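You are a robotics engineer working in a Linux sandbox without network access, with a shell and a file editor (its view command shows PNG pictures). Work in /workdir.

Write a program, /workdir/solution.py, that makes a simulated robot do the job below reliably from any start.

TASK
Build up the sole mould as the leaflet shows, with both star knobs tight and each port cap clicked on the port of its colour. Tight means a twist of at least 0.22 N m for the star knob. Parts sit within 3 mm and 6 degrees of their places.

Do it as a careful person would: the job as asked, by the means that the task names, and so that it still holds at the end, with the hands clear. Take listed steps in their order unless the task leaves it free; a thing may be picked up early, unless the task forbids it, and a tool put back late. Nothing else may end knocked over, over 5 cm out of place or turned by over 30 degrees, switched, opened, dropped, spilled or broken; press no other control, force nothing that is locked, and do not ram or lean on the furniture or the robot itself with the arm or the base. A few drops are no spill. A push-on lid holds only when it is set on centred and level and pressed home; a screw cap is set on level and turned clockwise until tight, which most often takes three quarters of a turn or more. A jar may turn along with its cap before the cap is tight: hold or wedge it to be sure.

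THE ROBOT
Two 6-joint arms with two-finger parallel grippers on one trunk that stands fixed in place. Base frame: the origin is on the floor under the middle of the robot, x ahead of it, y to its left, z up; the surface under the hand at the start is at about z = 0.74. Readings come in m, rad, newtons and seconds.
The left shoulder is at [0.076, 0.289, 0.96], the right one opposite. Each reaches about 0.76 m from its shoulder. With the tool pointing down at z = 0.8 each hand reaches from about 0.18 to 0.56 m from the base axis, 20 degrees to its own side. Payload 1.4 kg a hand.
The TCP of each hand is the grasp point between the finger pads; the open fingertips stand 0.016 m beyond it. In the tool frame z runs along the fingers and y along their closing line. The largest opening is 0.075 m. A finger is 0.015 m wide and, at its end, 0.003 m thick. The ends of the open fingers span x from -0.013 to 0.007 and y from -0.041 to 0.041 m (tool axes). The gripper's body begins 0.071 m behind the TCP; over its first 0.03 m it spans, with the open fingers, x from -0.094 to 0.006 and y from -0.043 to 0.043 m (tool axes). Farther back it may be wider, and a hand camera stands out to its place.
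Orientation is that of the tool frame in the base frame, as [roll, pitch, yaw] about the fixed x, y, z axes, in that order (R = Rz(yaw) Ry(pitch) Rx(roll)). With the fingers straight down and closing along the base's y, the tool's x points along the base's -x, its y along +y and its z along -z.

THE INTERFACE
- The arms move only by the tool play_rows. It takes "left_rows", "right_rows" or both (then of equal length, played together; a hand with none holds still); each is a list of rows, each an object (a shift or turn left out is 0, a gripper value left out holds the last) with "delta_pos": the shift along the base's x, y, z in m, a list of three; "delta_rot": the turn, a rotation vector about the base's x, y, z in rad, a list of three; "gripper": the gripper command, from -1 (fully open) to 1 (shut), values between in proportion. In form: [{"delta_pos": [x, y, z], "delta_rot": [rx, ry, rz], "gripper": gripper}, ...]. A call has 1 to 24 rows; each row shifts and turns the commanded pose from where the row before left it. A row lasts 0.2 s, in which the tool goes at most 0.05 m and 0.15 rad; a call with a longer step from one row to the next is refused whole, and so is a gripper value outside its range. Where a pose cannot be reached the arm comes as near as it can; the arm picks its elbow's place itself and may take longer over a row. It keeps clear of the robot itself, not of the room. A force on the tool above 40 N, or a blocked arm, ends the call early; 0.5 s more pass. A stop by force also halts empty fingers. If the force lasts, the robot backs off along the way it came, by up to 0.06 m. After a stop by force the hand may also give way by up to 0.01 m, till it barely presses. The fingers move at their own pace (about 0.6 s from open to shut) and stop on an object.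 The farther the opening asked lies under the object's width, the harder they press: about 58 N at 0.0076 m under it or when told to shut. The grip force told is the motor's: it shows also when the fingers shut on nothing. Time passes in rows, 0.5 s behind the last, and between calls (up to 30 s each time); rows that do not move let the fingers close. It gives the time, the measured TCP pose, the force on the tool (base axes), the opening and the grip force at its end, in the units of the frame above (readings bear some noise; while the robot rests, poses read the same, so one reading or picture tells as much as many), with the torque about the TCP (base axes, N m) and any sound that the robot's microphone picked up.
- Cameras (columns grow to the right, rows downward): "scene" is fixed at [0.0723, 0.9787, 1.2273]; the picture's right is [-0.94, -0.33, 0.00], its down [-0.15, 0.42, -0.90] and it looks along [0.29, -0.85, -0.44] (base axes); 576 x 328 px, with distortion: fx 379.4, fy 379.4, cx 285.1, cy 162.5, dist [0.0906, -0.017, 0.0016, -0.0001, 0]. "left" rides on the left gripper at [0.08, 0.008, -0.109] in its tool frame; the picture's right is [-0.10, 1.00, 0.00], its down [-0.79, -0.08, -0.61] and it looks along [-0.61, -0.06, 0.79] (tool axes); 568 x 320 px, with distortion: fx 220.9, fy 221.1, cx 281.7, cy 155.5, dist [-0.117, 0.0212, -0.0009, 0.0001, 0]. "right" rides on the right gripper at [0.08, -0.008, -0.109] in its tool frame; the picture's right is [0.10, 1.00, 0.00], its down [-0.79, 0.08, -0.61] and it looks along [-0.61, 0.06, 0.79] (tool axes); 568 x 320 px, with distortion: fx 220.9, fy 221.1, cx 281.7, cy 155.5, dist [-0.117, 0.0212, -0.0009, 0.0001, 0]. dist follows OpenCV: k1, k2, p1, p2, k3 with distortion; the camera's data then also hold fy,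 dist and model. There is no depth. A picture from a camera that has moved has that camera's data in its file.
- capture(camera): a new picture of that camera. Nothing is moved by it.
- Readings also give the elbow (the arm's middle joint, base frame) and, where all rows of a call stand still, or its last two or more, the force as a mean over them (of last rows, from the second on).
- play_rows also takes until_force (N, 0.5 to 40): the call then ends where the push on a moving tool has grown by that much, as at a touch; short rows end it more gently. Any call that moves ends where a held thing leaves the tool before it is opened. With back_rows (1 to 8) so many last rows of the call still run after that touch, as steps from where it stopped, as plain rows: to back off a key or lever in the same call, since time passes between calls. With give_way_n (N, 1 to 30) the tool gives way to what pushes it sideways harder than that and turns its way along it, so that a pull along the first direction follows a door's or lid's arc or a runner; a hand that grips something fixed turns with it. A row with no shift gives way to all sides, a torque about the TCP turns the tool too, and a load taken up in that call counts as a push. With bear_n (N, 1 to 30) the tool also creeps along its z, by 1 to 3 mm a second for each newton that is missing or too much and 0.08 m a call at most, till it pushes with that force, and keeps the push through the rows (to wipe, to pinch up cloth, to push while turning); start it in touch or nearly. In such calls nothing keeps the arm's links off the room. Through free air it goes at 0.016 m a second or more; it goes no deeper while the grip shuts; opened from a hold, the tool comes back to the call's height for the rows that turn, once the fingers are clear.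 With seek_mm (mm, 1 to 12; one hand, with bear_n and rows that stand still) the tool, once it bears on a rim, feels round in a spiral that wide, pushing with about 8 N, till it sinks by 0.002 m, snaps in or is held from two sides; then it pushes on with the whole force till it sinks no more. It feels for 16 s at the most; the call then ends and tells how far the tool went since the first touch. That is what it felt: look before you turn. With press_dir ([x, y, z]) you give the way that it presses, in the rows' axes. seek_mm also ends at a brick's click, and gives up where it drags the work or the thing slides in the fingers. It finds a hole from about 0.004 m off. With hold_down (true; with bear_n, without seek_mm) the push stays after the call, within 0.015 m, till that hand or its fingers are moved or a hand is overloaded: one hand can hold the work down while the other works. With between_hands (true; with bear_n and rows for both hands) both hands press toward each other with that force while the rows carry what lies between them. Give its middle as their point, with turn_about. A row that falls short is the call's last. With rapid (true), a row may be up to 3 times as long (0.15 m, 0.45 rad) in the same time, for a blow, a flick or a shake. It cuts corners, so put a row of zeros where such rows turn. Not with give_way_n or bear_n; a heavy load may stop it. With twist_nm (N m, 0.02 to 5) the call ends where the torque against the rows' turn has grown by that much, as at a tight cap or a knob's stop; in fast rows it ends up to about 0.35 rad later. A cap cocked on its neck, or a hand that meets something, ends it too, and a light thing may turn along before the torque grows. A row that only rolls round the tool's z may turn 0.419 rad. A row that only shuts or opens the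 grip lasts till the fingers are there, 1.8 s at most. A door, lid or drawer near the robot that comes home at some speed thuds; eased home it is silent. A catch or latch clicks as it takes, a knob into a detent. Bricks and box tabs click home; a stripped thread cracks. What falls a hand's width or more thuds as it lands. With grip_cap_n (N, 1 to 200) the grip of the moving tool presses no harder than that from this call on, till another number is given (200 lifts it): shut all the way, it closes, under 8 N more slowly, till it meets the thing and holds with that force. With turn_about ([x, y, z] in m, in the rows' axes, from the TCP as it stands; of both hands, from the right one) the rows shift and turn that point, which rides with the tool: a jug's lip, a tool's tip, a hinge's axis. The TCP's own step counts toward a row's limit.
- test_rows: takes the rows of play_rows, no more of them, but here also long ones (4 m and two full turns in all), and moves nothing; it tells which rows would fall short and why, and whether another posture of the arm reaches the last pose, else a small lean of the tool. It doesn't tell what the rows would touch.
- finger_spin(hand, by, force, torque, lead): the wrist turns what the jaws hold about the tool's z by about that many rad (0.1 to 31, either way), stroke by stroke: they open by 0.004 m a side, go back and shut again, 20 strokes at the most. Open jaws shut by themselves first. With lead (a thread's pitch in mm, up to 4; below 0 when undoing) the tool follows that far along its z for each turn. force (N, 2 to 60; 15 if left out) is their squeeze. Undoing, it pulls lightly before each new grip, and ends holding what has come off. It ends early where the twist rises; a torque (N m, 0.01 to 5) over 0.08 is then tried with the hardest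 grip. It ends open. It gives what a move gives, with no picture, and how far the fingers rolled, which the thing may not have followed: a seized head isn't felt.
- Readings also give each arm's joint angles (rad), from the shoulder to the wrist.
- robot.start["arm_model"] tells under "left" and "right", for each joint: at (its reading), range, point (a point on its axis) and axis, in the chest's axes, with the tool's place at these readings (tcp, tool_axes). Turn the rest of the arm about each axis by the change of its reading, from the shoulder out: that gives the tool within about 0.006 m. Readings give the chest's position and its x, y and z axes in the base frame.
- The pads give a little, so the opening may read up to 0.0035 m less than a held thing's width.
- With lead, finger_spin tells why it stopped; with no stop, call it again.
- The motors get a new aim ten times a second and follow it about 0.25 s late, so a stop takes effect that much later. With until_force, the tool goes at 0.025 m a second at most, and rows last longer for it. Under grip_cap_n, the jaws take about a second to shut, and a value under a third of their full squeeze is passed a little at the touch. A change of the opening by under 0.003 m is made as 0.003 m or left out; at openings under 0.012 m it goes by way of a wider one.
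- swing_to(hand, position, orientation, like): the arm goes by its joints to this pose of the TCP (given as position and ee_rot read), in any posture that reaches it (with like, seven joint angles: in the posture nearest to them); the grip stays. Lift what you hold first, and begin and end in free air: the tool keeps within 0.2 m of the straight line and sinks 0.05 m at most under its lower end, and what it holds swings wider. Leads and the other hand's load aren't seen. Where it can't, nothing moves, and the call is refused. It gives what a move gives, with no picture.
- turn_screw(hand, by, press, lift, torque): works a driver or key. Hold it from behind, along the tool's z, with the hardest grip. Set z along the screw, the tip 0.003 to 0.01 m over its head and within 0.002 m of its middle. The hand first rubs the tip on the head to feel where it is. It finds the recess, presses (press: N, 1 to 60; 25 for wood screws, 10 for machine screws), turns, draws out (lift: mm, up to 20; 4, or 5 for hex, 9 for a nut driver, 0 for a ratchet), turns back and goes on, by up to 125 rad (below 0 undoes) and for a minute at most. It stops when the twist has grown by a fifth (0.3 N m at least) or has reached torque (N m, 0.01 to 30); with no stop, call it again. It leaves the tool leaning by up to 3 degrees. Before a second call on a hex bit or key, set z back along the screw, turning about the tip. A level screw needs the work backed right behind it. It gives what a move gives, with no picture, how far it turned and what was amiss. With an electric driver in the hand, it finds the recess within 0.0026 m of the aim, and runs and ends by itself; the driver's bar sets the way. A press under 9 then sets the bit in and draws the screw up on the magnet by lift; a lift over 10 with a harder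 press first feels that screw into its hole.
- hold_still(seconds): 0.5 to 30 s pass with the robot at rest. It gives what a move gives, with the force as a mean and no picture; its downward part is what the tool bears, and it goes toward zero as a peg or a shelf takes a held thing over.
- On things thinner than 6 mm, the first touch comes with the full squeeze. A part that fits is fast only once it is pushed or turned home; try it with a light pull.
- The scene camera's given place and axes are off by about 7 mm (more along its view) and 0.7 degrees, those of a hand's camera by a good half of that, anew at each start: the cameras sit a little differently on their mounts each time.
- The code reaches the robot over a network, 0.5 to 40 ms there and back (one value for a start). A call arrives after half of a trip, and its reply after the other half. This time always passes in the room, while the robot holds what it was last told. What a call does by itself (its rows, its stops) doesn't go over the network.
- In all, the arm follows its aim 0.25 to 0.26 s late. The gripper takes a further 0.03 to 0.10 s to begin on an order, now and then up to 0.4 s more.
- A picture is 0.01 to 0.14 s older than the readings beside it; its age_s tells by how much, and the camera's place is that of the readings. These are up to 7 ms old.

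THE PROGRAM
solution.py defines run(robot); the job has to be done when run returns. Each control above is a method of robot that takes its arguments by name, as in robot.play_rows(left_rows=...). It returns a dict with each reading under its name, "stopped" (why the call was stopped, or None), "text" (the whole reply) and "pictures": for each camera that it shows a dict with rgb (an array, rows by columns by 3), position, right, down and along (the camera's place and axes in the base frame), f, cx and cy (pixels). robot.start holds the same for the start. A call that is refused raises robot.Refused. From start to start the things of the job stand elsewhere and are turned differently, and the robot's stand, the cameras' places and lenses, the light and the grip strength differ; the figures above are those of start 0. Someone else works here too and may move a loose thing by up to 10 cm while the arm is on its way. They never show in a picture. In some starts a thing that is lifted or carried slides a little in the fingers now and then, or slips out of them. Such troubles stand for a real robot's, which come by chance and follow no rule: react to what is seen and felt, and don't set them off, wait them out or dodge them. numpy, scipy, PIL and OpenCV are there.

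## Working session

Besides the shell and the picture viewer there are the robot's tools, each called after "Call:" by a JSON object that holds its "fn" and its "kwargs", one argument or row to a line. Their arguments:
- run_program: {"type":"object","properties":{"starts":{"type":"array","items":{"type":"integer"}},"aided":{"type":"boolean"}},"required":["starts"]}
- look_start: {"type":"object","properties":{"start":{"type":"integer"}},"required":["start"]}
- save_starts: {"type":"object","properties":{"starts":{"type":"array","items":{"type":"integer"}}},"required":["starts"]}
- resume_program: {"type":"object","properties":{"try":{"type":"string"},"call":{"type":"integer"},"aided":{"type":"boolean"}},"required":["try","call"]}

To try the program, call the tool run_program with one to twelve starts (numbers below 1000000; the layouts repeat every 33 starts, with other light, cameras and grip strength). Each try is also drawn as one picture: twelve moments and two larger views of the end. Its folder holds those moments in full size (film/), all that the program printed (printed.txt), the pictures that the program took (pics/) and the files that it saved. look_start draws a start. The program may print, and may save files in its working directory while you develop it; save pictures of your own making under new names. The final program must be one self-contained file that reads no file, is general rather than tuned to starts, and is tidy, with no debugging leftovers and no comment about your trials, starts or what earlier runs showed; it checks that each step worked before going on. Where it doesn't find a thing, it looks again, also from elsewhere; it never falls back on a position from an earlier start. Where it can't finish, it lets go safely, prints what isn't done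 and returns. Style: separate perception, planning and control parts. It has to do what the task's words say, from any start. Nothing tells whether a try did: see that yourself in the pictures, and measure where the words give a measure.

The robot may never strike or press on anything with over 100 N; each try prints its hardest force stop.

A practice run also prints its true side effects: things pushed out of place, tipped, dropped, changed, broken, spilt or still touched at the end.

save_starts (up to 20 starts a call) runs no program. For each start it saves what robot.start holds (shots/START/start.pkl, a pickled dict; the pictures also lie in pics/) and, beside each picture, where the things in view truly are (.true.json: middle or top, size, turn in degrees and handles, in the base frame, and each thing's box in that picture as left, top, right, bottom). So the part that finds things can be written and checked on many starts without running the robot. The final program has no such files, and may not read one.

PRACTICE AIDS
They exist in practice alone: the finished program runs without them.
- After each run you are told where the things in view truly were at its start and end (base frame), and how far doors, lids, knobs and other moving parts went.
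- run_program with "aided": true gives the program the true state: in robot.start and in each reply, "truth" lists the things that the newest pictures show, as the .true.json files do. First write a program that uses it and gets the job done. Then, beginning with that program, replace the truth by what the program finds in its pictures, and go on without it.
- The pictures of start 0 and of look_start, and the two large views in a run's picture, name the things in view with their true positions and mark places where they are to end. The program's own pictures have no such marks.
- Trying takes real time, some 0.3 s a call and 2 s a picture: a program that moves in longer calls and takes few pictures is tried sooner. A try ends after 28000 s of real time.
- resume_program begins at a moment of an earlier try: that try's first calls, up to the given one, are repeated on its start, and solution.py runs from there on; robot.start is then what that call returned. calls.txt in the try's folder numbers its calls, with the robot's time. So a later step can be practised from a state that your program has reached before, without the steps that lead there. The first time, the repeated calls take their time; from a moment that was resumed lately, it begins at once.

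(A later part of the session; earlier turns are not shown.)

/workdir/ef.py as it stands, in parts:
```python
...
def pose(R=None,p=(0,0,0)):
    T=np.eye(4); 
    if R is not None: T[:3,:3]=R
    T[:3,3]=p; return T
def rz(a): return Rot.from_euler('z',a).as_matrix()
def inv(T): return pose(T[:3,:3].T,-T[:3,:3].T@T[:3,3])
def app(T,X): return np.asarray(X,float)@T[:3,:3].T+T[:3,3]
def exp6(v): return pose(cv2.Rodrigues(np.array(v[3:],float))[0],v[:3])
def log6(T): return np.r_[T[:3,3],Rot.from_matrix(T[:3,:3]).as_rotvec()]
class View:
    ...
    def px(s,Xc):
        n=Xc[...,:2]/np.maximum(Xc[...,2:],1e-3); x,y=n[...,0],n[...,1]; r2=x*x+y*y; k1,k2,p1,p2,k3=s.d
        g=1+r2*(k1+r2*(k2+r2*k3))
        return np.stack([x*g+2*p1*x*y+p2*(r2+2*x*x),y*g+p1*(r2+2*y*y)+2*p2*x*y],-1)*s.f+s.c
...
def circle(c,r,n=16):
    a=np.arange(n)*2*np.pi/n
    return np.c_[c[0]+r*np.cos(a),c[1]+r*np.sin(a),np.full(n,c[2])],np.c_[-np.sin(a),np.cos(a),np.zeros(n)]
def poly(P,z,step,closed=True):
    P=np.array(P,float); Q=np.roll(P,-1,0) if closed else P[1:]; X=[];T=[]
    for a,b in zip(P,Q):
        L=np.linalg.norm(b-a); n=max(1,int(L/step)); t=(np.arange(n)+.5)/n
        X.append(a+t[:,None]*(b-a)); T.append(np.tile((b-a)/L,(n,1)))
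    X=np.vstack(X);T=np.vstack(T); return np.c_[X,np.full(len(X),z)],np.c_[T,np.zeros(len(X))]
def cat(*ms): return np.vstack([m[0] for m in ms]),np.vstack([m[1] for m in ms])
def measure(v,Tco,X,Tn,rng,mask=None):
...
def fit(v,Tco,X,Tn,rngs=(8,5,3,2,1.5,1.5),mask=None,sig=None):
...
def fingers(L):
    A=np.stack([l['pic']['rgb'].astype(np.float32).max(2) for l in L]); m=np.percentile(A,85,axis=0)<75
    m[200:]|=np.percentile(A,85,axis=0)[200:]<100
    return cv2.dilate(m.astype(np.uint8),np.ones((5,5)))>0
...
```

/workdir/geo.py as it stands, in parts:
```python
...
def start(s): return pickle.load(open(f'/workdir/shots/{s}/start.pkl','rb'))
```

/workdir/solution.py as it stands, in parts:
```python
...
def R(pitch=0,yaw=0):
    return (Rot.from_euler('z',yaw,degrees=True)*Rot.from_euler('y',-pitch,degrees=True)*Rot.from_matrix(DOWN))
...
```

View /workdir/v/a.png

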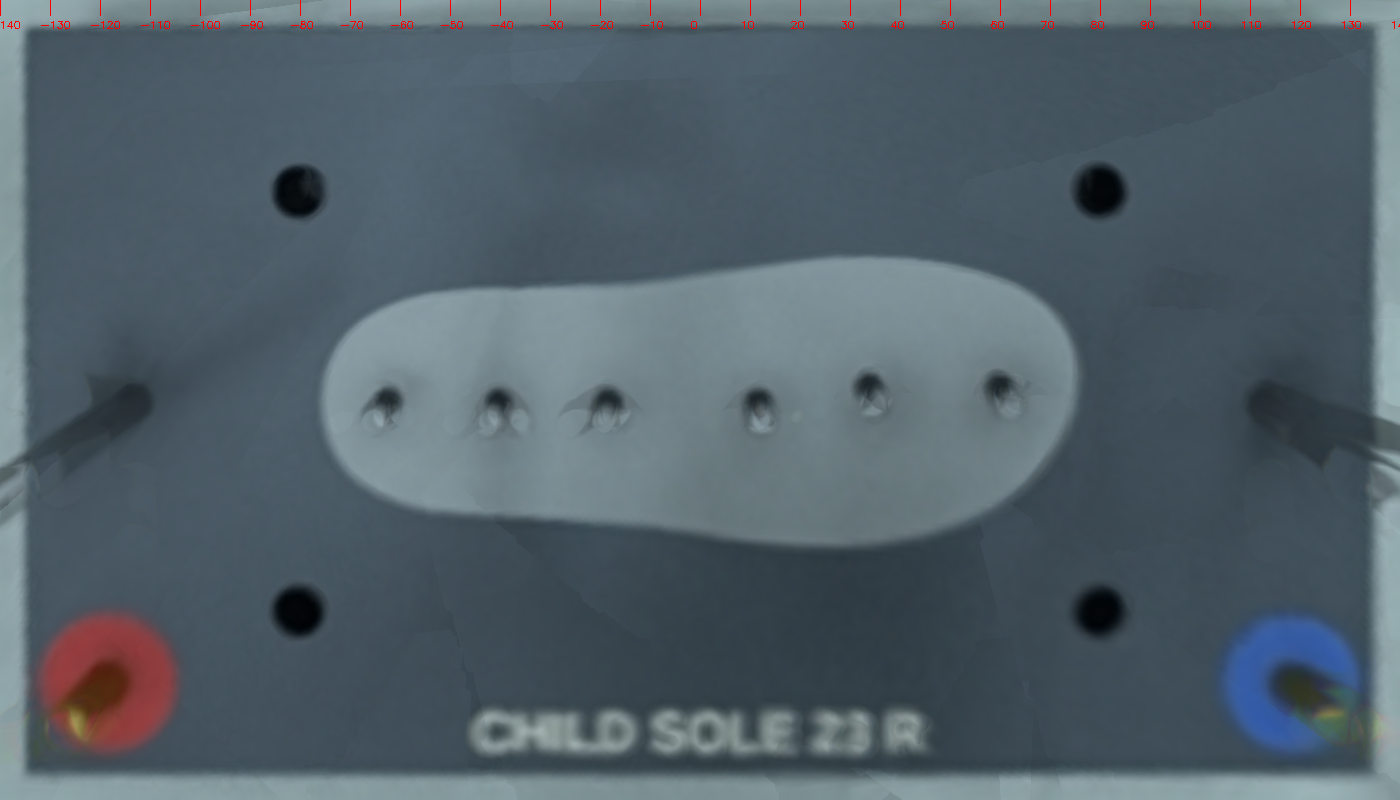

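```bash
cd /workdir; cat > m3.py <<'E'
from ef import *
from scipy.interpolate import splprep,splev
L=pickle.load(open('runs/007_start0/log.pkl','rb'))['log']; P=pickle.load(open('b0.pkl','rb'))
mask=fingers(L[:22]); res=.0002
m=cv2.imread('base_rect.png'); g=cv2.GaussianBlur(m[...,1].astype(np.float32),(0,0),1.5)
b=(g>105).astype(np.uint8); n,lab=cv2.connectedComponents(b); b=(lab==lab[330,700]).astype(np.uint8)
c=max(cv2.findContours(b,cv2.RETR_EXTERNAL,cv2.CHAIN_APPROX_NONE)[0],key=len)[:,0].astype(float)
S=np.c_[-.14+(c[:,0]+.5)*res,.08-(c[:,1]+.5)*res]
def resamp(S,n,s):
    tck,u=splprep(np.vstack([S,S[:1]]).T,per=1,s=s*s*len(S)); t=np.arange(n)/n
    X=np.array(splev(t,tck)).T; T=np.array(splev(t,tck,der=1)).T; T/=np.linalg.norm(T,axis=1)[:,None]
    return np.c_[X,np.zeros(n)],np.c_[T,np.zeros(n)]
sole=resamp(S[::4],120,.00012)
for gam in (1,2.2):
  print('gamma',gam)
  V=[View(L[i]['pic']) for i in range(14)]
  for v in V: v.img=((v.img/255)**gam*255*(1 if gam==1 else 2)).astype(np.float32)
  holes=[circle((x,y,0),.0054,12) for x in(-.08,.08) for y in (-.042,.042)]
  discs=[circle((x,-.056,0),.014,20) for x in(-.118,.118)]
  Tb=pose(rz(np.radians(19)),(.417,.159,.76))
  E=inv(V[0].T)@Tb@inv(P[0])
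  for it in range(4):
    acc=np.zeros((14,120))*np.nan; ah=[];ae=[]
    for i,v in enumerate(V):
        T0=inv(E)@inv(v.T)@Tb if it==0 and i in(3,6,7,10,12) else P[i]
        if it==0 and i in (3,6,7,10,12):
            Tw=v.T.copy(); Tw[:3,:3]=Rot.from_rotvec(np.radians([-1.2,1.4,.4])).as_matrix()@Tw[:3,:3]; Tw[:3,3]+=[.001,.006,.001]; T0=inv(Tw)@Tb
        cam=inv(T0)[:3,3]
        X,Tn=poly([(-.135,-.075),(.135,-.075),(.135,.075),(-.135,.075)],0,.006); nr=np.c_[Tn[:,1],-Tn[:,0],Tn[:,2]]
        X[((cam-X)*nr).sum(1)>0,2]=-.02
        M=cat(sole,*holes,*discs,(X,Tn))
        T,r,ok=fit(v,T0,*M,rngs=(6,4,3,2,1.5,1.5),mask=mask,sig=[.02]*3+[.05]*3); P[i]=T
        nr=np.c_[M[1][:,1],-M[1][:,0],M[1][:,2]]
        q,n,ok,d=measure(v,T,*M,1.5,mask); sc=((v.px(app(T,M[0]+1e-3*nr))-v.px(app(T,M[0])))*n).sum(1)
        off=np.where(ok,d/sc,np.nan); acc[i]=off[:120]; ah.append(off[120:])
        if it==3:
            e=log6(Tb@inv(T)@inv(pose(v.T[:3,:3],(0,0,0))))
            print(i,ok.sum(),np.median(abs(r[ok])).round(2),((e[:3]-v.T[:3,3])*1000).round(1),np.degrees(e[3:]).round(1),np.nanmedian(off[208:][X[:,2]<0]).round(2))
    o=np.nanmedian(acc,0)*1e-3; ah=np.array(ah)
    print('sole',np.abs(o).mean()*1e3,'holes',np.nanmedian(ah[:,:48]),'discs',np.nanmedian(ah[:,48:88]),'edge',np.nanmedian(ah[:,88:]))
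    sole=resamp(sole[0][:,:2]+o[:,None]*np.c_[sole[1][:,1],-sole[1][:,0]],120,.00004)
  print(sole[0].min(0),sole[0].max(0))
  pickle.dump((P,sole),open(f'b1_{gam}.pkl','wb'))
E
python3 m3.py 2>/dev/null
```

```text
gamma 1
sole 0.18519124061305575 holes -0.5493301872846648 discs -0.46417857074067365 edge -0.011744913411976612
sole 0.041547970563634275 holes -0.5404199666293072 discs -0.4789369634859576 edge -0.008976734289822097
sole 0.03709368863537093 holes -0.5309438891684913 discs -0.45309427750805364 edge -0.005212113752435558
0 324 0.08 [-0.3  7.7 -2.7] [-1.3  1.4  0.3] -0.04
1 298 0.07 [-2.   6.1  0.3] [-1.2  1.   0.3] nan
2 255 0.08 [-0.9  3.2  2.5] [-0.9  1.2  0.4] nan
3 278 0.08 [ 0.4 -0.6  1.6] [-0.4  1.5  0.1] nan
4 301 0.08 [1.8 3.8 4.9] [-1.3  0.7  0.5] nan
5 324 0.17 [ 0.8  9.3 -1.9] [-0.8  1.6  0.4] -0.06
6 276 0.09 [-2.   8.1  0.5] [-0.6  1.7 -0.3] 0.06
7 270 0.08 [1.3 2.4 2. ] [-0.2  1.7  0.4] 0.03
8 286 0.07 [-0.1  9.3 -2.2] [-1.3  1.3  0.5] 0.1
9 259 0.08 [-3.   6.2  0.3] [-1.2  1.4 -0.2] nan
10 262 0.07 [1.3 2.1 3.1] [-0.7  1.5  0.3] nan
11 289 0.11 [ 1.   9.9 -3. ] [-1.8  1.4  0.4] nan
12 147 0.1 [-2.5  5.9  0.3] [-1.4  1.2 -0.2] nan
13 147 0.1 [2.4 4.  3.9] [-1.4  1.5  0.5] nan
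sole 0.035624049165848055 holes -0.5189914867937866 discs -0.46790759727101017 edge -0.0034448417242579337
[-0.07571541 -0.02900145  0.        ] [0.07558538 0.02912886 0.        ]
gamma 2.2
sole 0.17310148019985042 holes -0.0559346515744504 discs -0.773842556768882 edge 0.06368606355932808
sole 0.046786079883671124 holes -0.0499179942584694 discs -0.7672660662775422 edge 0.0312547894214938
sole 0.03345874524799481 holes -0.04494191775721059 discs -0.7618718049525692 edge 0.01688131358376537
0 324 0.08 [ 0.9  7.9 -3.1] [-1.3  1.6  0.2] 0.01
1 296 0.07 [0.2 6.5 0.6] [-1.2  1.4  0.2] nan
2 254 0.06 [0.1 4.6 2.3] [-1.1  1.3  0.4] nan
3 278 0.06 [0.9 2.2 2.5] [-1.   1.5  0.2] nan
4 303 0.05 [2.8 5.8 4.8] [-1.7  0.9  0.6] nan
5 322 0.1 [ 1.1  9.2 -2.1] [-0.7  1.6  0.4] -0.05
6 274 0.09 [-1.8  7.3  0.3] [-0.4  1.7 -0.2] 0.01
7 270 0.07 [1.2 3.8 2.2] [-0.6  1.6  0.4] 0.03
8 285 0.06 [ 1.2  9.2 -2.2] [-1.3  1.6  0.4] 0.05
9 260 0.06 [-2.3  6.4  0.2] [-1.2  1.4 -0.2] nan
10 263 0.07 [1.5 3.9 3.4] [-1.1  1.5  0.4] nan
11 289 0.1 [ 1.5  9.7 -3.6] [-1.8  1.5  0.4] nan
12 146 0.08 [-1.8  6.4  0. ] [-1.5  1.4 -0.2] nan
13 148 0.07 [2.2 4.4 3.5] [-1.5  1.5  0.5] nan
sole 0.03177633514392856 holes -0.05020486733288393 discs -0.7648564727387117 edge 0.013515149571985496
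[-0.07512452 -0.02866436  0.        ] [0.07552683 0.02902273 0.        ]
```

```bash
cd /workdir; cat > kin.py <<'E'
import numpy as np
from ef import *
def rx(a): c,s=np.cos(a),np.sin(a); return np.array([[1,0,0],[0,c,-s],[0,s,c]])
def ry(a): c,s=np.cos(a),np.sin(a); return np.array([[c,0,s],[0,1,0],[-s,0,c]])
def rz(a): c,s=np.cos(a),np.sin(a); return np.array([[c,-s,0],[s,c,0],[0,0,1]])
DOWN=np.diag([-1.,1,-1])
def ori(yaw=0,pitch=0,roll=0): return rz(np.radians(yaw))@ry(-np.radians(pitch))@rx(np.radians(roll))@DOWN
L1,L2,EL,L3,L4,OFF=.264,.25224,.24017,.0741,.1662,.0444
def canon(hand,q):
    s=-1 if hand=='left' else 1
    return np.array([s*q[0],q[1],q[3],q[4],s*(q[5]-np.pi/2),s*q[6]])
def frames(hand,a):
    T=pose(rz(a[0]),(.06,.3 if hand=='left' else -.3,.96)); F=[T]
    T=T@pose(ry(a[1]),(.02,0,0)); F.append(T)
    T=T@pose(ry(a[2]),(0,0,L1)); F.append(T)
    T=T@pose(ry(a[3]),(-.06,0,.245)); F.append(T)
    T=T@pose(rx(a[4]),(0,0,L3)); F.append(T)
    T=T@pose(rz(a[5])); F.append(T)
    F.append(T@pose(None,(OFF,0,L4))); return F
def fk(hand,a): return frames(hand,a)[-1]
def rd(r,hand): return pose(Rot.from_euler('xyz',r[hand+'_ee_rot']).as_matrix(),r[hand+'_position'])
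LO=np.array([-2.5,-1.53,.04,-1.53,-1.53,-2.05]);HI=np.array([2.5,2.05,3.05,1.53,1.53,2.05])
def ik(hand,T):
    W=T[:3,3]-OFF*T[:3,0]-L4*T[:3,2]-[.06,.3 if hand=='left' else -.3,.96]
    a0=np.arctan2(W[1],W[0]); R=rz(-a0)@T[:3,:3]; z=R[:,2]
    a4=-np.arcsin(z[1]); th=np.arctan2(z[0],z[2])%(2*np.pi)
    u=np.hypot(W[0],W[1])-.02-L3*np.sin(th); h=W[2]-L3*np.cos(th)
    c=(u*u+h*h-L1**2-L2**2)/(2*L1*L2)
    if abs(c)>1: return None
    e=np.arccos(c); a1=np.arctan2(u,h)-np.arctan2(L2*np.sin(e),L1+L2*c); a2=e+EL
    M=(ry(th)@rx(a4)).T@R
    a=np.array([a0,a1,a2,th-a1-a2,a4,np.arctan2(M[1,0],M[0,0])])
    return a if (a>LO).all() and (a<HI).all() else None
if __name__=='__main__':
    np.set_printoptions(precision=3,suppress=True,linewidth=200)
    L=pickle.load(open('runs/007_start0/log.pkl','rb'))['log']
    for l in L[::4]:
        h=l['hand']; a=canon(h,l['r'][h+'_joint angles']); T=rd(l['r'],h)
        print(log6(inv(T)@fk(h,a))*1000, ik(h,T)-a, log6(inv(T)@View(l['pic']).T))
E
python3 kin.py
```

```text
[ 0.385  0.251 -0.249 -1.043 -0.45  -1.591] [-0.001  0.001 -0.001  0.001  0.     0.001] [ 0.079  0.009 -0.109 -0.497 -0.547  1.602]
[ 0.745 -0.39   0.034  0.154  0.707  1.406] [ 0.002 -0.001  0.002 -0.    -0.001  0.   ] [ 0.08   0.007 -0.109 -0.496 -0.546  1.602]
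[ 0.701 -0.018  0.055  0.198  0.677 -0.592] [-0.001  0.001 -0.003  0.001  0.    -0.   ] [ 0.079  0.008 -0.109 -0.497 -0.547  1.601]
[ 0.033  0.063 -0.294 -0.03  -0.22  -0.724] [-0.     0.001 -0.001 -0.     0.     0.001] [ 0.079  0.008 -0.109 -0.496 -0.547  1.601]
[ 0.38  -0.255  0.129  1.244 -0.111 -0.406] [ 0.001  0.001 -0.002  0.001 -0.001  0.001] [ 0.08   0.007 -0.109 -0.495 -0.547  1.601]
[ 0.009  0.101  0.025  0.252 -1.784 -0.348] [-0.001  0.001 -0.002  0.003 -0.001 -0.   ] [ 0.079  0.008 -0.109 -0.497 -0.549  1.601]
[ 0.251 -0.181  0.287 -0.761  0.337  1.006] [ 0.001  0.    -0.002  0.001  0.001 -0.   ] [ 0.08  -0.007 -0.11  -0.533 -0.484  1.415]
[ 0.139  0.082  0.472 -0.156  0.075  1.404] [-0.     0.001 -0.004  0.003  0.    -0.002] [ 0.08  -0.007 -0.11  -0.533 -0.485  1.416]
[ 0.198 -0.462  0.374  0.667 -0.637  1.363] [ 0.001  0.    -0.003  0.003 -0.001 -0.001] [ 0.08  -0.007 -0.11  -0.534 -0.484  1.416]
[ 0.209 -0.396 -0.167  1.063  1.14   0.706] [ 0.001  0.     0.    -0.002 -0.001  0.   ] [ 0.08  -0.007 -0.11  -0.531 -0.484  1.416]
[ 0.031 -0.201 -0.214 -0.627 -0.736  0.155] [ 0.     0.002 -0.002  0.002  0.     0.   ] [ 0.08  -0.008 -0.11  -0.534 -0.483  1.415]
```

```bash
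cd /workdir; cat > solution.py <<'E'
import sys; sys.path.insert(0,'/workdir')
from kin import *
def run(robot):
    log=[]; rng=np.random.default_rng(1)
    tr=robot.start['truth']; b=[t for t in tr if t['name']=='mould base'][0]['centre']
    pin=np.mean([t['centre'] for t in tr if t['name']=='guide pin'],0)
    def view(hand,T,tag):
        try: x=robot.swing_to(hand=hand,position=T[:3,3].tolist(),orientation=Rot.from_matrix(T[:3,:3]).as_euler('xyz').tolist())
        except robot.Refused as e: print('refused'); return
        x=robot.play_rows(**{hand+'_rows':[{}]})
        c=robot.capture(camera=hand)['pictures'][hand]
        log.append(dict(hand=hand,tag=tag,r={k:v for k,v in x.items() if k not in('text','pictures')},pic=c))
    def many(hand,c,n,tag,spread):
        k=0
        for _ in range(5000):
            R=ori(rng.uniform(-100,100),rng.uniform(-15,35),rng.uniform(-10,10))
            p=np.array([c[0],c[1],0])+[rng.uniform(-spread,spread),rng.uniform(-spread,spread),rng.uniform(.86,.94)]
            T=pose(R,p); cam=T@pose(None,(.08,0,-.109))
            d=R.T@(np.array([c[0],c[1],.76])-cam[:3,3]); d/=np.linalg.norm(d)
            if ik(hand,T) is None or d@[-.37,0,.93]<.85 or d[0]<-.5 or cam[0,3]<.22 or cam[2,3]<.92: continue
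            view(hand,T,tag); k+=1
            if k==n: break
    robot.swing_to(hand='right',position=[.3,-.35,.95],orientation=[np.pi,0,np.pi])
    many('left',b,30,'base',.14)
    many('left',(b[0],b[1]+.3),6,'plates',.1)
    robot.swing_to(hand='left',position=[.3,.5,.95],orientation=[np.pi,0,np.pi])
    many('right',b,14,'base',.2)
    many('right',(pin[0]-.12,pin[1]-.03),16,'parts',.12)
    pickle.dump(dict(log=log,start=robot.start),open('log.pkl','wb'))
E
```

```text
(no output)
```

Call:
{"fn": "run_program", "kwargs": {
  "starts": [5,15,18],
  "aided": true
}}

```text
start 5: the program ran to its end; ended at 134 s after 200 calls; force stops 0; side effects: none; picture: runs/008_start5/film.png
truly, at the start (base frame, m): mould base middle [0.484, 0.154, 0.775], turned -87.0 degrees; outer side ring middle [0.342, 0.449, 0.76], turned -84.0 degrees; inner side ring middle [0.425, 0.458, 0.76], turned -84.0 degrees; core plate middle [0.53, 0.468, 0.774], turned -84.0 degrees; heel insert middle [0.51, -0.26, 0.754], turned -19.0 degrees; waist insert middle [0.362, -0.15, 0.754], turned -90.0 degrees; toe insert middle [0.32, -0.245, 0.754], turned -129.0 degrees; vent plug middle [0.445, -0.111, 0.755], turned -51.0 degrees; guide pin middle [0.565, -0.05, 0.777], turned -90.0 degrees; guide pin middle [0.565, -0.092, 0.777], turned -90.0 degrees; guide pin middle [0.565, -0.134, 0.777], turned -90.0 degrees; guide pin middle [0.565, -0.176, 0.777], turned -90.0 degrees; sprue bush middle [0.447, -0.207, 0.759], turned 113.0 degrees; clamp collar middle [0.482, -0.011, 0.748], turned -84.0 degrees; clamp collar middle [0.624, -0.222, 0.744], turned -3.0 degrees; star knob middle [0.498, -0.06, 0.76], turned -90.0 degrees
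truly, at the end (base frame, m): mould base middle [0.484, 0.154, 0.775], turned -87.0 degrees; outer side ring middle [0.342, 0.449, 0.76], turned -84.0 degrees; inner side ring middle [0.425, 0.458, 0.76], turned -84.0 degrees; core plate middle [0.53, 0.468, 0.774], turned -84.0 degrees; heel insert middle [0.51, -0.26, 0.754], turned -19.0 degrees; waist insert middle [0.362, -0.15, 0.754], turned -90.0 degrees; toe insert middle [0.32, -0.245, 0.754], turned -129.0 degrees; vent plug middle [0.445, -0.111, 0.755], turned -51.0 degrees; guide pin middle [0.565, -0.05, 0.777], turned -90.0 degrees; guide pin middle [0.565, -0.092, 0.777], turned -90.0 degrees; guide pin middle [0.565, -0.134, 0.777], turned -90.0 degrees; guide pin middle [0.565, -0.176, 0.777], turned -90.0 degrees; sprue bush middle [0.447, -0.207, 0.759], turned 113.0 degrees; clamp collar middle [0.482, -0.011, 0.748], turned -84.0 degrees; clamp collar middle [0.624, -0.222, 0.744], turned -3.0 degrees; star knob middle [0.498, -0.06, 0.76], turned -90.0 degrees

start 15: the program ran to its end; ended at 133 s after 200 calls; force stops 0; side effects: none; picture: runs/008_start15/film.png
truly, at the start (base frame, m): mould base middle [0.421, 0.07, 0.775], turned -164.0 degrees; outer side ring middle [0.344, 0.416, 0.76], turned -103.0 degrees; inner side ring middle [0.43, 0.428, 0.76], turned -104.0 degrees; core plate middle [0.528, 0.372, 0.774], turned -103.0 degrees; heel insert middle [0.338, -0.124, 0.754], turned 108.0 degrees; waist insert middle [0.362, -0.2, 0.754], turned -90.0 degrees; toe insert middle [0.361, -0.294, 0.754], turned -28.0 degrees; vent plug middle [0.408, -0.083, 0.755], turned 164.0 degrees; guide pin middle [0.565, -0.1, 0.777], turned -90.0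 degrees; guide pin middle [0.565, -0.142, 0.777], turned -90.0 degrees; guide pin middle [0.565, -0.184, 0.777], turned -90.0 degrees; guide pin middle [0.565, -0.226, 0.777], turned -90.0 degrees; sprue bush middle [0.622, -0.251, 0.752], turned 89.0 degrees; clamp collar middle [0.434, -0.131, 0.752], turned 128.0 degrees; clamp collar middle [0.435, -0.204, 0.752], turned -90.0 degrees; star knob middle [0.498, -0.11, 0.76], turned -90.0 degrees
truly, at the end (base frame, m): mould base middle [0.421, 0.07, 0.775], turned -164.0 degrees; outer side ring middle [0.344, 0.416, 0.76], turned -103.0 degrees; inner side ring middle [0.43, 0.428, 0.76], turned -104.0 degrees; core plate middle [0.528, 0.372, 0.774], turned -103.0 degrees; heel insert middle [0.338, -0.124, 0.754], turned 108.0 degrees; waist insert middle [0.362, -0.2, 0.754], turned -90.0 degrees; toe insert middle [0.361, -0.294, 0.754], turned -28.0 degrees; vent plug middle [0.408, -0.083, 0.755], turned 164.0 degrees; guide pin middle [0.565, -0.1, 0.777], turned -90.0 degrees; guide pin middle [0.565, -0.142, 0.777], turned -90.0 degrees; guide pin middle [0.565, -0.184, 0.777], turned -90.0 degrees; guide pin middle [0.565, -0.226, 0.777], turned -90.0 degrees; sprue bush middle [0.622, -0.251, 0.752], turned 89.0 degrees; clamp collar middle [0.434, -0.131, 0.752], turned 128.0 degrees; clamp collar middle [0.435, -0.204, 0.752], turned -90.0 degrees; star knob middle [0.498, -0.11, 0.76], turned -90.0 degrees

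start 18: the program ran to its end; ended at 130 s after 200 calls; force stops 0; side effects: none; picture: runs/008_start18/film.png
truly, at the start (base frame, m): mould base middle [0.373, 0.103, 0.775], turned 86.0 degrees; outer side ring middle [0.292, 0.448, 0.76], turned -99.0 degrees; inner side ring middle [0.373, 0.46, 0.76], turned -101.0 degrees; core plate middle [0.479, 0.417, 0.774], turned -99.0 degrees; heel insert middle [0.293, -0.079, 0.754], turned -175.0 degrees; waist insert middle [0.362, -0.208, 0.754], turned 161.0 degrees; toe insert middle [0.443, -0.305, 0.754], turned -19.0 degrees; vent plug middle [0.349, -0.132, 0.755], turned 61.0 degrees; guide pin middle [0.515, -0.1, 0.777], turned -90.0 degrees; guide pin middle [0.515, -0.142, 0.777], turned -90.0 degrees; guide pin middle [0.515, -0.184, 0.777], turned -90.0 degrees; guide pin middle [0.515, -0.226, 0.777], turned -90.0 degrees; sprue bush middle [0.272, -0.221, 0.759], turned -114.0 degrees; clamp collar middle [0.385, -0.148, 0.752], turned -90.0 degrees; clamp collar middle [0.432, -0.231, 0.752], turned -161.0 degrees; star knob middle [0.444, -0.091, 0.76], turned 11.0 degrees
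truly, at the end (base frame, m): mould base middle [0.373, 0.103, 0.775], turned 86.0 degrees; outer side ring middle [0.292, 0.448, 0.76], turned -99.0 degrees; inner side ring middle [0.373, 0.46, 0.76], turned -101.0 degrees; core plate middle [0.479, 0.417, 0.774], turned -99.0 degrees; heel insert middle [0.293, -0.079, 0.754], turned -175.0 degrees; waist insert middle [0.362, -0.208, 0.754], turned 161.0 degrees; toe insert middle [0.443, -0.305, 0.754], turned -19.0 degrees; vent plug middle [0.349, -0.132, 0.755], turned 61.0 degrees; guide pin middle [0.515, -0.1, 0.777], turned -90.0 degrees; guide pin middle [0.515, -0.142, 0.777], turned -90.0 degrees; guide pin middle [0.515, -0.184, 0.777], turned -90.0 degrees; guide pin middle [0.515, -0.226, 0.777], turned -90.0 degrees; sprue bush middle [0.272, -0.221, 0.759], turned -114.0 degrees; clamp collar middle [0.385, -0.148, 0.752], turned -90.0 degrees; clamp collar middle [0.432, -0.231, 0.752], turned -161.0 degrees; star knob middle [0.444, -0.091, 0.76], turned 11.0 degrees
```

```bash
cd /workdir; ls runs
```

```text
002_start1
004_start0
005_start33
006_start0
007_start0
008_start15
008_start18
008_start5
```

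```bash
cd /workdir; cat > m4.py <<'E'
from kin import *
import sys
np.set_printoptions(precision=1,suppress=True,linewidth=200)
P,sole=pickle.load(open('b1_2.2.pkl','rb'))
holes=[circle((x,y,0),.0054,12) for x in(-.08,.08) for y in (-.042,.042)]
discs=[circle((x,-.056,0),.0135,12) for x in(-.118,.118)]
def basemodel(T):
    cam=inv(T)[:3,3]
    X,Tn=poly([(-.135,-.075),(.135,-.075),(.135,.075),(-.135,.075)],0,.006); nr=np.c_[Tn[:,1],-Tn[:,0],Tn[:,2]]
    X[((cam-X)*nr).sum(1)>0,2]=-.02
    return cat(sole,*holes,*discs,(X,Tn))
def lin(v): v.img=((v.rgb/255)**2.2*510).astype(np.float32); return v
def coarse(v,T,M,mask,R=30):
    g=cv2.GaussianBlur(v.rgb.astype(np.float32).mean(2),(0,0),1.5); gx=cv2.Sobel(g,-1,1,0)/8; gy=cv2.Sobel(g,-1,0,1)/8
    m=np.hypot(gx,gy)+3; gx=gx/m*~mask; gy=gy/m*~mask; G=np.dstack([gx,gy])
    best=(-1,None)
    for a in np.radians(np.arange(-7,7.1,.5)):
      for b in np.radians(np.arange(-7,7.1,.5)):
        T2=exp6([0,0,0,a,b,0])@T; uv=v.px(app(T2,M[0][::2])); t=v.px(app(T2,M[0][::2]+1e-4*M[1][::2]))-uv; t/=np.linalg.norm(t,axis=1)[:,None]
        s=cv2.remap(G,uv[None,:,0].astype('f'),uv[None,:,1].astype('f'),cv2.INTER_LINEAR)[0]
        sc=abs(s[:,0]*t[:,1]-s[:,1]*t[:,0]).sum()
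        if sc>best[0]: best=(sc,T2)
    return best[1]
if __name__=='__main__':
  for run in sys.argv[1:]:
    D=pickle.load(open(f'runs/{run}/log.pkl','rb')); L=D['log']
    b=[t for t in D['start']['truth'] if t['name']=='mould base'][0]
    Tb=pose(rz(np.radians(b['yaw'])),(*b['centre'][:2],.76)); out=[]
    for hand in('left','right'):
        mask=fingers([l for l in L if l['hand']==hand])
        for i,l in enumerate(L):
            if l['hand']!=hand or l['tag']!='base': continue
            v=lin(View(l['pic'])); T=inv(v.T)@Tb; T=coarse(v,T,basemodel(T),mask)
            T,r,ok=fit(v,T,*basemodel(T),rngs=(8,6,4,3),mask=mask,sig=[.02]*3+[.05]*3)
            T,r,ok=fit(v,T,*basemodel(T),rngs=(3,2,1.5,1.5),mask=mask)
            n=(ok&(abs(r)<.3)).sum()
            e=log6(Tb@inv(T)@inv(pose(v.T[:3,:3],(0,0,0))))
            tcp=(Tb@inv(T)@inv(v.T)@rd(l['r'],hand))[:3,3]-l['r'][hand+'_position']
            if i%3==0: print(hand,i,n,(e[:3]-v.T[:3,3])*1000,np.degrees(e[3:]),tcp*1000,np.degrees(canon(hand,l['r'][hand+'_joint angles'])).round())
            out.append(dict(hand=hand,i=i,n=n,Tcb=T,Tb=Tb,Tc=v.T,Tt=rd(l['r'],hand),a=canon(hand,l['r'][hand+'_joint angles']),r=l['r']))
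    pickle.dump(out,open(f'cal_{run}.pkl','wb'))
E
python3 m4.py 008_start5 008_start15 008_start18
```

```text
left 0 279 [6.  4.8 5. ] [ 1.1  3.8 -0.5] [-2.1  6.6  1.4] [-28.  35.  69.  75.  -5.  31.]
left 3 43 [-5.5  5.4 -8.4] [ 0.7 -1.1  1.6] [-0.9  6.9 -9.4] [-11.  60.  34.  76.  16.  67.]
left 6 254 [2.6 5.3 3.9] [ 2.1  4.6 -0.8] [-2.2  6.  -3.8] [-27.  26.  94.  44. -22. -43.]
left 9 294 [5.  5.6 4.9] [ 2.   4.6 -0.5] [-1.1  7.6 -1.8] [-27.  26.  82.  60. -16. -51.]
left 12 153 [9.9 5.9 1.1] [-1.   4.4 -0.2] [1.4 3.9 0.7] [  -1.   50.   50.   81.    3. -100.]
left 15 235 [ 7.9  6.  -2.4] [ 1.7  4.9 -0. ] [ 1.1  8.4 -1.5] [ -28.   18.  109.   52.  -18. -112.]
left 18 228 [4.4 6.9 4.5] [ 2.3  3.7 -0.7] [-2.3  9.8 -2.9] [-32.  28.  81.  56.  -3.  13.]
left 21 221 [-0.   4.7  4.6] [-0.1  4.2 -0.8] [-5.4  3.  -3.8] [-6. 28. 94. 33. -3. -1.]
left 24 206 [-1.8  3.8  1.8] [-1.2  3.6 -0.5] [-5.6  2.2 -1.2] [ 4. 36. 72. 51. 27. 43.]
left 27 288 [ 9.5  6.2 -2. ] [ 3.2  4.3 -0.1] [ 3.9 10.4 -1.7] [ -41.   24.   88.   69.  -19. -100.]
right 36 251 [-3.   1.9 -8.9] [ 1.2 -1.4  1.9] [-5.6  4.1 -5.5] [ 39.  43.  72.  40. -19. -19.]
right 39 305 [-4.4  2.  -9.6] [ 0.8 -0.9  1.7] [-4.8  6.1 -7.2] [54. 57. 34. 67.  7. 38.]
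right 42 276 [-1.5  0.3 -9.4] [ 1.1 -1.2  1.5] [-3.3  1.6 -7.1] [ 33.  64.  26.  75. -19. -50.]
right 45 228 [ -6.2   1.2 -11.4] [ 0.9 -0.4  1.9] [-8.9  4.3 -9.6] [66. 57. 44. 60.  8.  7.]
right 48 244 [ -3.8   0.9 -10.6] [ 1.  -0.6  1.9] [-6.2  4.1 -8.2] [56. 41. 74. 46.  4. -6.]
left 0 293 [ 1.  -4.3 -2.3] [ 3.7 -1.3  1.5] [ 5.2  4.2 -5.4] [-42.  34.  69.  76.  -5.  17.]
left 3 294 [-1.6 -3.9 -0.7] [3.6 1.2 1.9] [ 0.2  1.7 -7.6] [-23.  44.  62.  66.  15.  56.]
left 6 209 [ 8.3 -2.2 -9.7] [ 3.6 -0.6  1.9] [ 7.5  5.5 -6.1] [-43.  28.  91.  52. -26. -59.]
left 9 253 [-1.  -3.8 -5.1] [2.8 1.4 2.9] [  3.3   2.2 -12. ] [-28.   7. 123.  18.  12.  27.]
left 12 199 [ 2.4 -5.  -5.5] [3.6 0.7 2.8] [  5.    3.9 -11.2] [-34.  26.  93.  38.   7.  -6.]
left 15 252 [ 1.5 -3.  -5. ] [ 3.5 -0.8  2. ] [ 5.3  5.2 -8.1] [-47.  30.  79.  58.  -6.  -1.]
left 18 157 [-1.9 -1.  -3.5] [ 3.4 -0.2  2.2] [ 1.9  6.1 -8.8] [-35.  59.  30.  82.   5.  33.]
left 21 198 [ 5.2 -5.6 -5.9] [2.8 1.2 2.8] [ 4.3  3.5 -8.8] [-21.  20. 106.  30.  -9. -14.]
left 24 198 [  9.3  -0.4 -11.1] [ 3.8 -0.5  1.6] [ 7.6  6.5 -5. ] [-37.  22.  89.  70. -22. -80.]
left 27 172 [ 11.3   1.5 -12.4] [ 3.8 -0.1  1.5] [ 8.4  7.  -5. ] [ -36.   40.   61.   86.  -20. -115.]
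right 36 202 [-7.2 12.7 -9.2] [ 1.4 -3.4  0.9] [-3.2 15.9 -3.8] [50. 58. 37. 74. -5.  5.]
right 39 228 [-5.3  1.9 -4.6] [ 0.7 -3.8  0.6] [ 2.1  4.  -0.3] [37. 25. 90. 57. -0. 88.]
right 42 163 [-2.9  7.4 -5.7] [ 1.1 -3.1  0.7] [ 0.5  9.8 -0.3] [51. 55. 44. 75. 29. 73.]
right 45 239 [-11.8   3.   -5.5] [ 0.7 -3.9  0.9] [-3.   5.3 -3.2] [ 44.  31.  82.  54.  -9. 116.]
right 48 251 [-3.9  7.3 -5.6] [ 1.2 -3.4  0.8] [ 0.9 10.4  1. ] [46. 25. 89. 51.  8. 55.]
left 0 284 [ 2.6 -2.7  5.3] [ 1.1 -0.2  0.4] [ 3.5 -0.3  4.2] [-43.  21.  89.  70.  -5.  16.]
left 3 226 [ 7.9 -5.5  4.1] [0.9 0.8 0.1] [ 6.3 -3.5  3.1] [-22.  51.  58.  83.  -8.  23.]
left 6 195 [ 2.7 -0.   2.7] [1.2 0.3 0.5] [1.4 1.9 4.7] [ -34.   23.  101.   68.  -13. -110.]
left 9 185 [ 4.4 -3.4  4.5] [ 1.  -0.4  0.4] [ 5.9 -1.3  3.2] [-47.  36.  76.  75.   1.  31.]
left 12 268 [ 1.2 -0.4  5.5] [0.7 0.7 0.6] [0.8 1.6 3.7] [ -8.  16. 109.  48.  12.  16.]
left 15 157 [1.2 1.9 3.9] [0.8 1.1 0.7] [1.9 2.6 2.1] [-19.  27.  89.  48.  29.  61.]
left 18 231 [ 6.9 -3.4  4.5] [1.  0.5 0.4] [ 6.1 -0.8  3.4] [-29.  50.  63.  76.  -7.  13.]
left 21 210 [ 0.9 -1.5  5. ] [ 1.5 -0.2  0.4] [1.7 1.3 3.4] [-49.  17.  97.  53.  -6.  -3.]
left 24 116 [4.  1.  1.5] [1.1 1.2 0.3] [1.2 3.5 2.1] [ -2.  46.  59.  85.   9. -67.]
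left 27 144 [ 3.1 -1.3  5.7] [1.4 0.4 0.4] [3.2 1.4 3.3] [-38.  43.  71.  59.   5.  22.]
right 36 159 [ 10.1   4.9 -11.7] [ 2.2 -1.7  4.6] [ 2.8  9.  -6.7] [ 52.  42.  57.  59.  -8. -24.]
right 39 251 [11.8  0.2 -9.6] [ 2.  -2.8  4.2] [ 5.4  4.7 -3.5] [ 44.  19. 111.  24. -17. -14.]
right 42 108 [ 9.7  8.2 -9.3] [ 1.9 -2.   4.4] [ 2.3 10.1 -5.3] [ 56.  43.  58.  52.  -9. -34.]
right 45 129 [ 10.5   5.6 -11.7] [ 2.6 -2.4  4. ] [ 3.7  8.1 -5.8] [ 52.  29.  79.  48. -20. -21.]
right 48 298 [12.8  4.9 -8.8] [ 2.5 -2.7  3.9] [ 7.9  7.8 -3.5] [ 35.  27.  92.  46. -18. -47.]
```

```bash
cd /workdir; cat > m5.py <<'E'
from kin import *
from scipy.optimize import least_squares
import sys
np.set_printoptions(precision=1,suppress=True,linewidth=200)
MASS=[(1,(0,0,.13),1.2),(2,(-.05,0,.13),1.0),(3,(0,0,.04),.45),(4,(0,0,.02),.4),(5,(0,0,.07),.7)]
AX=[2,1,1,1,0,2]
def grav(hand,a):
    F=frames(hand,a); tau=np.zeros(6)
    for k,c,m in MASS:
        p=app(F[k],c)
        for j in range(k+1): tau[j]+=np.cross(p-F[j][:3,3],[0,0,-9.81*m])@F[j][:3,AX[j]]
    return tau
def run(name,mode,verbose=False):
    D=[d for d in pickle.load(open(f'cal_{name}.pkl','rb')) if d['n']>170]
    for hand in('left','right'):
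        E=[d for d in D if d['hand']==hand]
        for d in E: d['a']=ik(hand,d['Tt']) if ik(hand,d['Tt']) is not None else d['a']; d['tau']=grav(hand,d['a']); d['Tm']=inv(d['Tt'])@d['Tc']
        def res(x):
            R=[]
            for d in E:
                dq=x[:6].copy()
                if 'c' in mode: dq=dq+x[15:21]*d['tau']
                if 'b' in mode: dq=dq+x[21:27]*np.tanh(d['tau']/.05)
                Tt=fk(hand,d['a']+dq)@inv(fk(hand,d['a']))@d['Tt']
                if 'm' in mode: S=pose(None,(.06,.3 if hand=='left' else -.3,.9)); Tt=S@exp6(x[27:33])@inv(S)@Tt
                Tc=Tt@d['Tm']@exp6(x[6:12]); Tb=d['Tb']@exp6([x[12],x[13],0,0,0,x[14]])
                e=log6(inv(d['Tm'])@inv(Tt)@Tb@inv(d['Tcb'])@inv(exp6(x[6:12])))
                Te=Tb@inv(d['Tcb'])@inv(d['Tm']@exp6(x[6:12]))
                e=np.r_[Te[:3,3]-Tt[:3,3],Rot.from_matrix(Te[:3,:3]@Tt[:3,:3].T).as_rotvec()]
                R.append(e/([.001]*3+[.004]*3))
            return np.r_[np.ravel(R),x/([.05]*6+[.003]*3+[.006]*3+[.0004,.0004,.006]+[.01]*6+[.01]*6+[.004]*3+[.02]*3)]
        s=least_squares(res,np.zeros(33),loss='soft_l1',x_scale=.01); x=s.x; r=res(x)[:6*len(E)].reshape(-1,6)*([1]*3+[.23]*3)
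        print(name,hand,mode,len(E),'rms',np.round(1.48*np.median(abs(r),0),2).tolist(),'max',abs(r).max(0))
        print('   dq',np.degrees(x[:6]),'cam',x[6:9]*1e3,np.degrees(x[9:12]),'c',x[15:21]*1e3,'b',np.degrees(x[21:27]),'m',x[27:30]*1e3,np.degrees(x[30:33]))
        if verbose: print(np.c_[r,np.degrees([d['a'] for d in E])])
if __name__=='__main__':
  for n in ('008_start5','008_start15','008_start18'):
    for mode in ('','cb','cbm'): run(n,mode)
E
python3 m5.py
```

```text
008_start5 left  27 rms [0.74, 0.94, 1.16, 0.47, 0.22, 0.15] max [7.2 1.9 5.5 0.9 1.4 0.5]
   dq [0.8 0.5 0.4 3.4 1.1 1.2] cam [-3.7  2.8 -3.6] [-0.2  0.2  0.3] c [0. 0. 0. 0. 0. 0.] b [0. 0. 0. 0. 0. 0.] m [0. 0. 0.] [0. 0. 0.]
008_start5 right  14 rms [0.81, 1.17, 0.49, 0.15, 0.15, 0.26] max [3.2 2.1 2.  0.3 0.3 0.3]
   dq [ 0.  -0.1  0.9 -2.  -0.3 -1.3] cam [ 3.1 -4.6  2.6] [-0.2  0.4  0.1] c [0. 0. 0. 0. 0. 0.] b [0. 0. 0. 0. 0. 0.] m [0. 0. 0.] [0. 0. 0.]
008_start5 left cb 27 rms [0.44, 1.18, 1.22, 0.45, 0.19, 0.16] max [6.  1.9 5.3 0.7 1.1 0.5]
   dq [ 0.8  1.3 -1.5  3.6  1.1  1.2] cam [-3.4  2.5 -2.9] [-0.2  0.2  0.3] c [-0.  -0.8  4.1  0.7 -6.4 -0. ] b [ 0.   0.  -0.1  0.2 -0.   0. ] m [0. 0. 0.] [0. 0. 0.]
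008_start5 right cb 14 rms [0.9, 1.13, 0.61, 0.17, 0.07, 0.23] max [3.4 2.  1.6 0.3 0.2 0.4]
   dq [ 0.1 -1.4  1.3 -2.  -0.3 -1.3] cam [ 3.2 -6.   4.1] [-0.3  0.3  0.1] c [ 0.   1.4 -0.4  7.1 -1.6  0. ] b [-0.  -0.   0.  -0.1  0.2  0. ] m [0. 0. 0.] [0. 0. 0.]
008_start5 left cbm 27 rms [0.44, 0.68, 0.41, 0.12, 0.1, 0.14] max [5.6 1.8 4.8 0.3 1.1 0.2]
   dq [ 0.9  1.7 -0.9  4.2  1.7  1.3] cam [-3.5  2.6 -2.8] [-0.3  0.2  0.3] c [ 0.   0.3  2.5  7.3  5.8 -0. ] b [ 0.   0.1 -0.   0.1  0.1  0. ] m [16.  -0.6 -4.7] [ 0.1 -1.9  0.1]
008_start5 right cbm 14 rms [0.8, 0.71, 0.3, 0.08, 0.09, 0.2] max [0.9 0.9 0.7 0.2 0.1 0.3]
   dq [ 0.2  1.1 -0.6 -1.7 -0.7 -1. ] cam [ 3.  -2.2  2.2] [-0.2  0.3  0.1] c [ 0.   0.   0.7  4.1 -3.2  0. ] b [ 0.   0.  -0.  -0.1  0.1  0. ] m [-5.  -5.9 -1.1] [-0.1 -0.6  0. ]
008_start15 left  27 rms [0.58, 0.54, 0.9, 0.14, 0.17, 0.1] max [2.2 1.8 1.9 0.6 0.4 0.3]
   dq [-0.3  0.8  0.   1.6 -2.9 -2.2] cam [-1.4 -1.1  2.8] [-0.1  0.5  0.3] c [0. 0. 0. 0. 0. 0.] b [0. 0. 0. 0. 0. 0.] m [0. 0. 0.] [0. 0. 0.]
008_start15 right  10 rms [1.68, 1.18, 2.29, 0.25, 0.18, 0.13] max [4.3 2.5 4.5 0.6 0.3 0.3]
   dq [ 1.5 -1.7  2.9 -4.5  1.5 -0.4] cam [0.9 1.7 3.4] [-0.3  0.  -0. ] c [0. 0. 0. 0. 0. 0.] b [0. 0. 0. 0. 0. 0.] m [0. 0. 0.] [0. 0. 0.]
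008_start15 left cb 27 rms [0.72, 0.41, 0.69, 0.11, 0.15, 0.1] max [1.6 1.6 1.3 0.5 0.3 0.3]
   dq [-0.3  1.5 -1.7  1.9 -2.9 -2.1] cam [-1.2 -1.7  3.7] [-0.1  0.5  0.3] c [ 0.  -0.9  4.2 -0.9 -1.5 -0. ] b [ 0.   0.1 -0.1  0.1  0.   0. ] m [0. 0. 0.] [0. 0. 0.]
008_start15 right cb 10 rms [1.64, 1.33, 1.26, 0.13, 0.21, 0.11] max [4.2 2.5 2.4 0.5 0.3 0.3]
   dq [ 1.4 -3.9  3.7 -4.5  1.3 -0.4] cam [1.1 0.5 4.9] [-0.4 -0.  -0.1] c [-0.   3.4 -2.   2.9  0.8  0. ] b [ 0.  -0.1  0.1  0.2  0.2  0. ] m [0. 0. 0.] [0. 0. 0.]
008_start15 left cbm 27 rms [0.6, 0.52, 0.42, 0.09, 0.11, 0.09] max [1.2 1.1 1.  0.4 0.3 0.3]
   dq [-0.4  0.4 -0.8  2.2 -2.6 -2.1] cam [-1.2 -1.5  3.4] [-0.2  0.5  0.3] c [-0.   0.2  3.1  1.7  3.1  0. ] b [ 0.   0.  -0.   0.1  0.1 -0. ] m [10.6 -3.3 -3.7] [ 0.  -0.5 -0.1]
008_start15 right cbm 10 rms [0.42, 0.56, 0.31, 0.11, 0.12, 0.14] max [1.  1.1 1.1 0.3 0.2 0.2]
   dq [ 0.4  1.4  0.1 -3.9  0.7 -0.5] cam [1.4 4.1 3.7] [-0.2  0.  -0. ] c [ 0.   0.1 -0.3  1.5  1.4  0. ] b [ 0.   0.1  0.   0.1  0.1 -0. ] m [-13.5  -1.7  -0.1] [ 0.1 -1.2  0.1]
008_start18 left  22 rms [0.77, 0.37, 0.51, 0.18, 0.24, 0.15] max [2.3 1.9 1.2 0.4 0.4 0.3]
   dq [-0.3  0.5  0.4  0.2 -0.7 -0.2] cam [ 1.4  6.4 -4.4] [-0.1  0.2  0.1] c [0. 0. 0. 0. 0. 0.] b [0. 0. 0. 0. 0. 0.] m [0. 0. 0.] [0. 0. 0.]
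008_start18 right  9 rms [0.7, 1.01, 1.1, 0.1, 0.16, 0.2] max [4.6 2.9 4.8 0.3 0.2 0.3]
   dq [ 0.2 -0.6  2.  -3.5 -1.8 -4.4] cam [-5.8 -2.   1.6] [ 0.  -0.1 -0. ] c [0. 0. 0. 0. 0. 0.] b [0. 0. 0. 0. 0. 0.] m [0. 0. 0.] [0. 0. 0.]
008_start18 left cb 22 rms [0.74, 0.63, 0.37, 0.14, 0.22, 0.15] max [1.7 1.9 1.2 0.2 0.6 0.3]
   dq [-0.3  0.5 -1.1  0.5 -0.7 -0.1] cam [ 1.5  5.6 -3.4] [-0.2  0.2  0.1] c [-0.   0.   4.2 -1.4 -3.1 -0. ] b [ 0.   0.  -0.   0.1  0.   0. ] m [0. 0. 0.] [0. 0. 0.]
008_start18 right cb 9 rms [0.59, 0.99, 1.41, 0.19, 0.08, 0.19] max [4.1 2.4 1.5 0.3 0.2 0.4]
   dq [ 0.2 -2.1  3.8 -3.7 -1.8 -4.3] cam [-5.8 -3.   2.6] [-0.1 -0.1 -0. ] c [-0.   2.7 -6.   4.   0.9 -0. ] b [-0.  -0.1  0.1  0.3  0.2  0. ] m [0. 0. 0.] [0. 0. 0.]
008_start18 left cbm 22 rms [0.59, 0.74, 0.26, 0.09, 0.12, 0.14] max [1.3 1.  0.6 0.2 0.4 0.2]
   dq [ 0.1 -0.1  0.1  0.9 -0.5 -0.1] cam [ 1.5  5.9 -3.8] [-0.3  0.2  0.1] c [-0.   1.1  1.3  2.8  1.4 -0. ] b [-0.  -0.   0.   0.1  0.1  0. ] m [ 4.8 -4.1 -3.7] [-0.2 -0.7  0. ]
008_start18 right cbm 9 rms [0.34, 0.32, 0.32, 0.03, 0.06, 0.12] max [2.  0.9 0.5 0.1 0.1 0.3]
   dq [-0.3  0.7  0.4 -2.8 -2.6 -4.2] cam [-5.2 -1.4  2.6] [ 0.1 -0.1 -0. ] c [ 0.   0.5 -1.4  2.6  0.   0. ] b [-0.   0.   0.   0.   0.1 -0. ] m [-7.3 -3.4 -1.7] [-0.3 -0.9 -0.1]
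```

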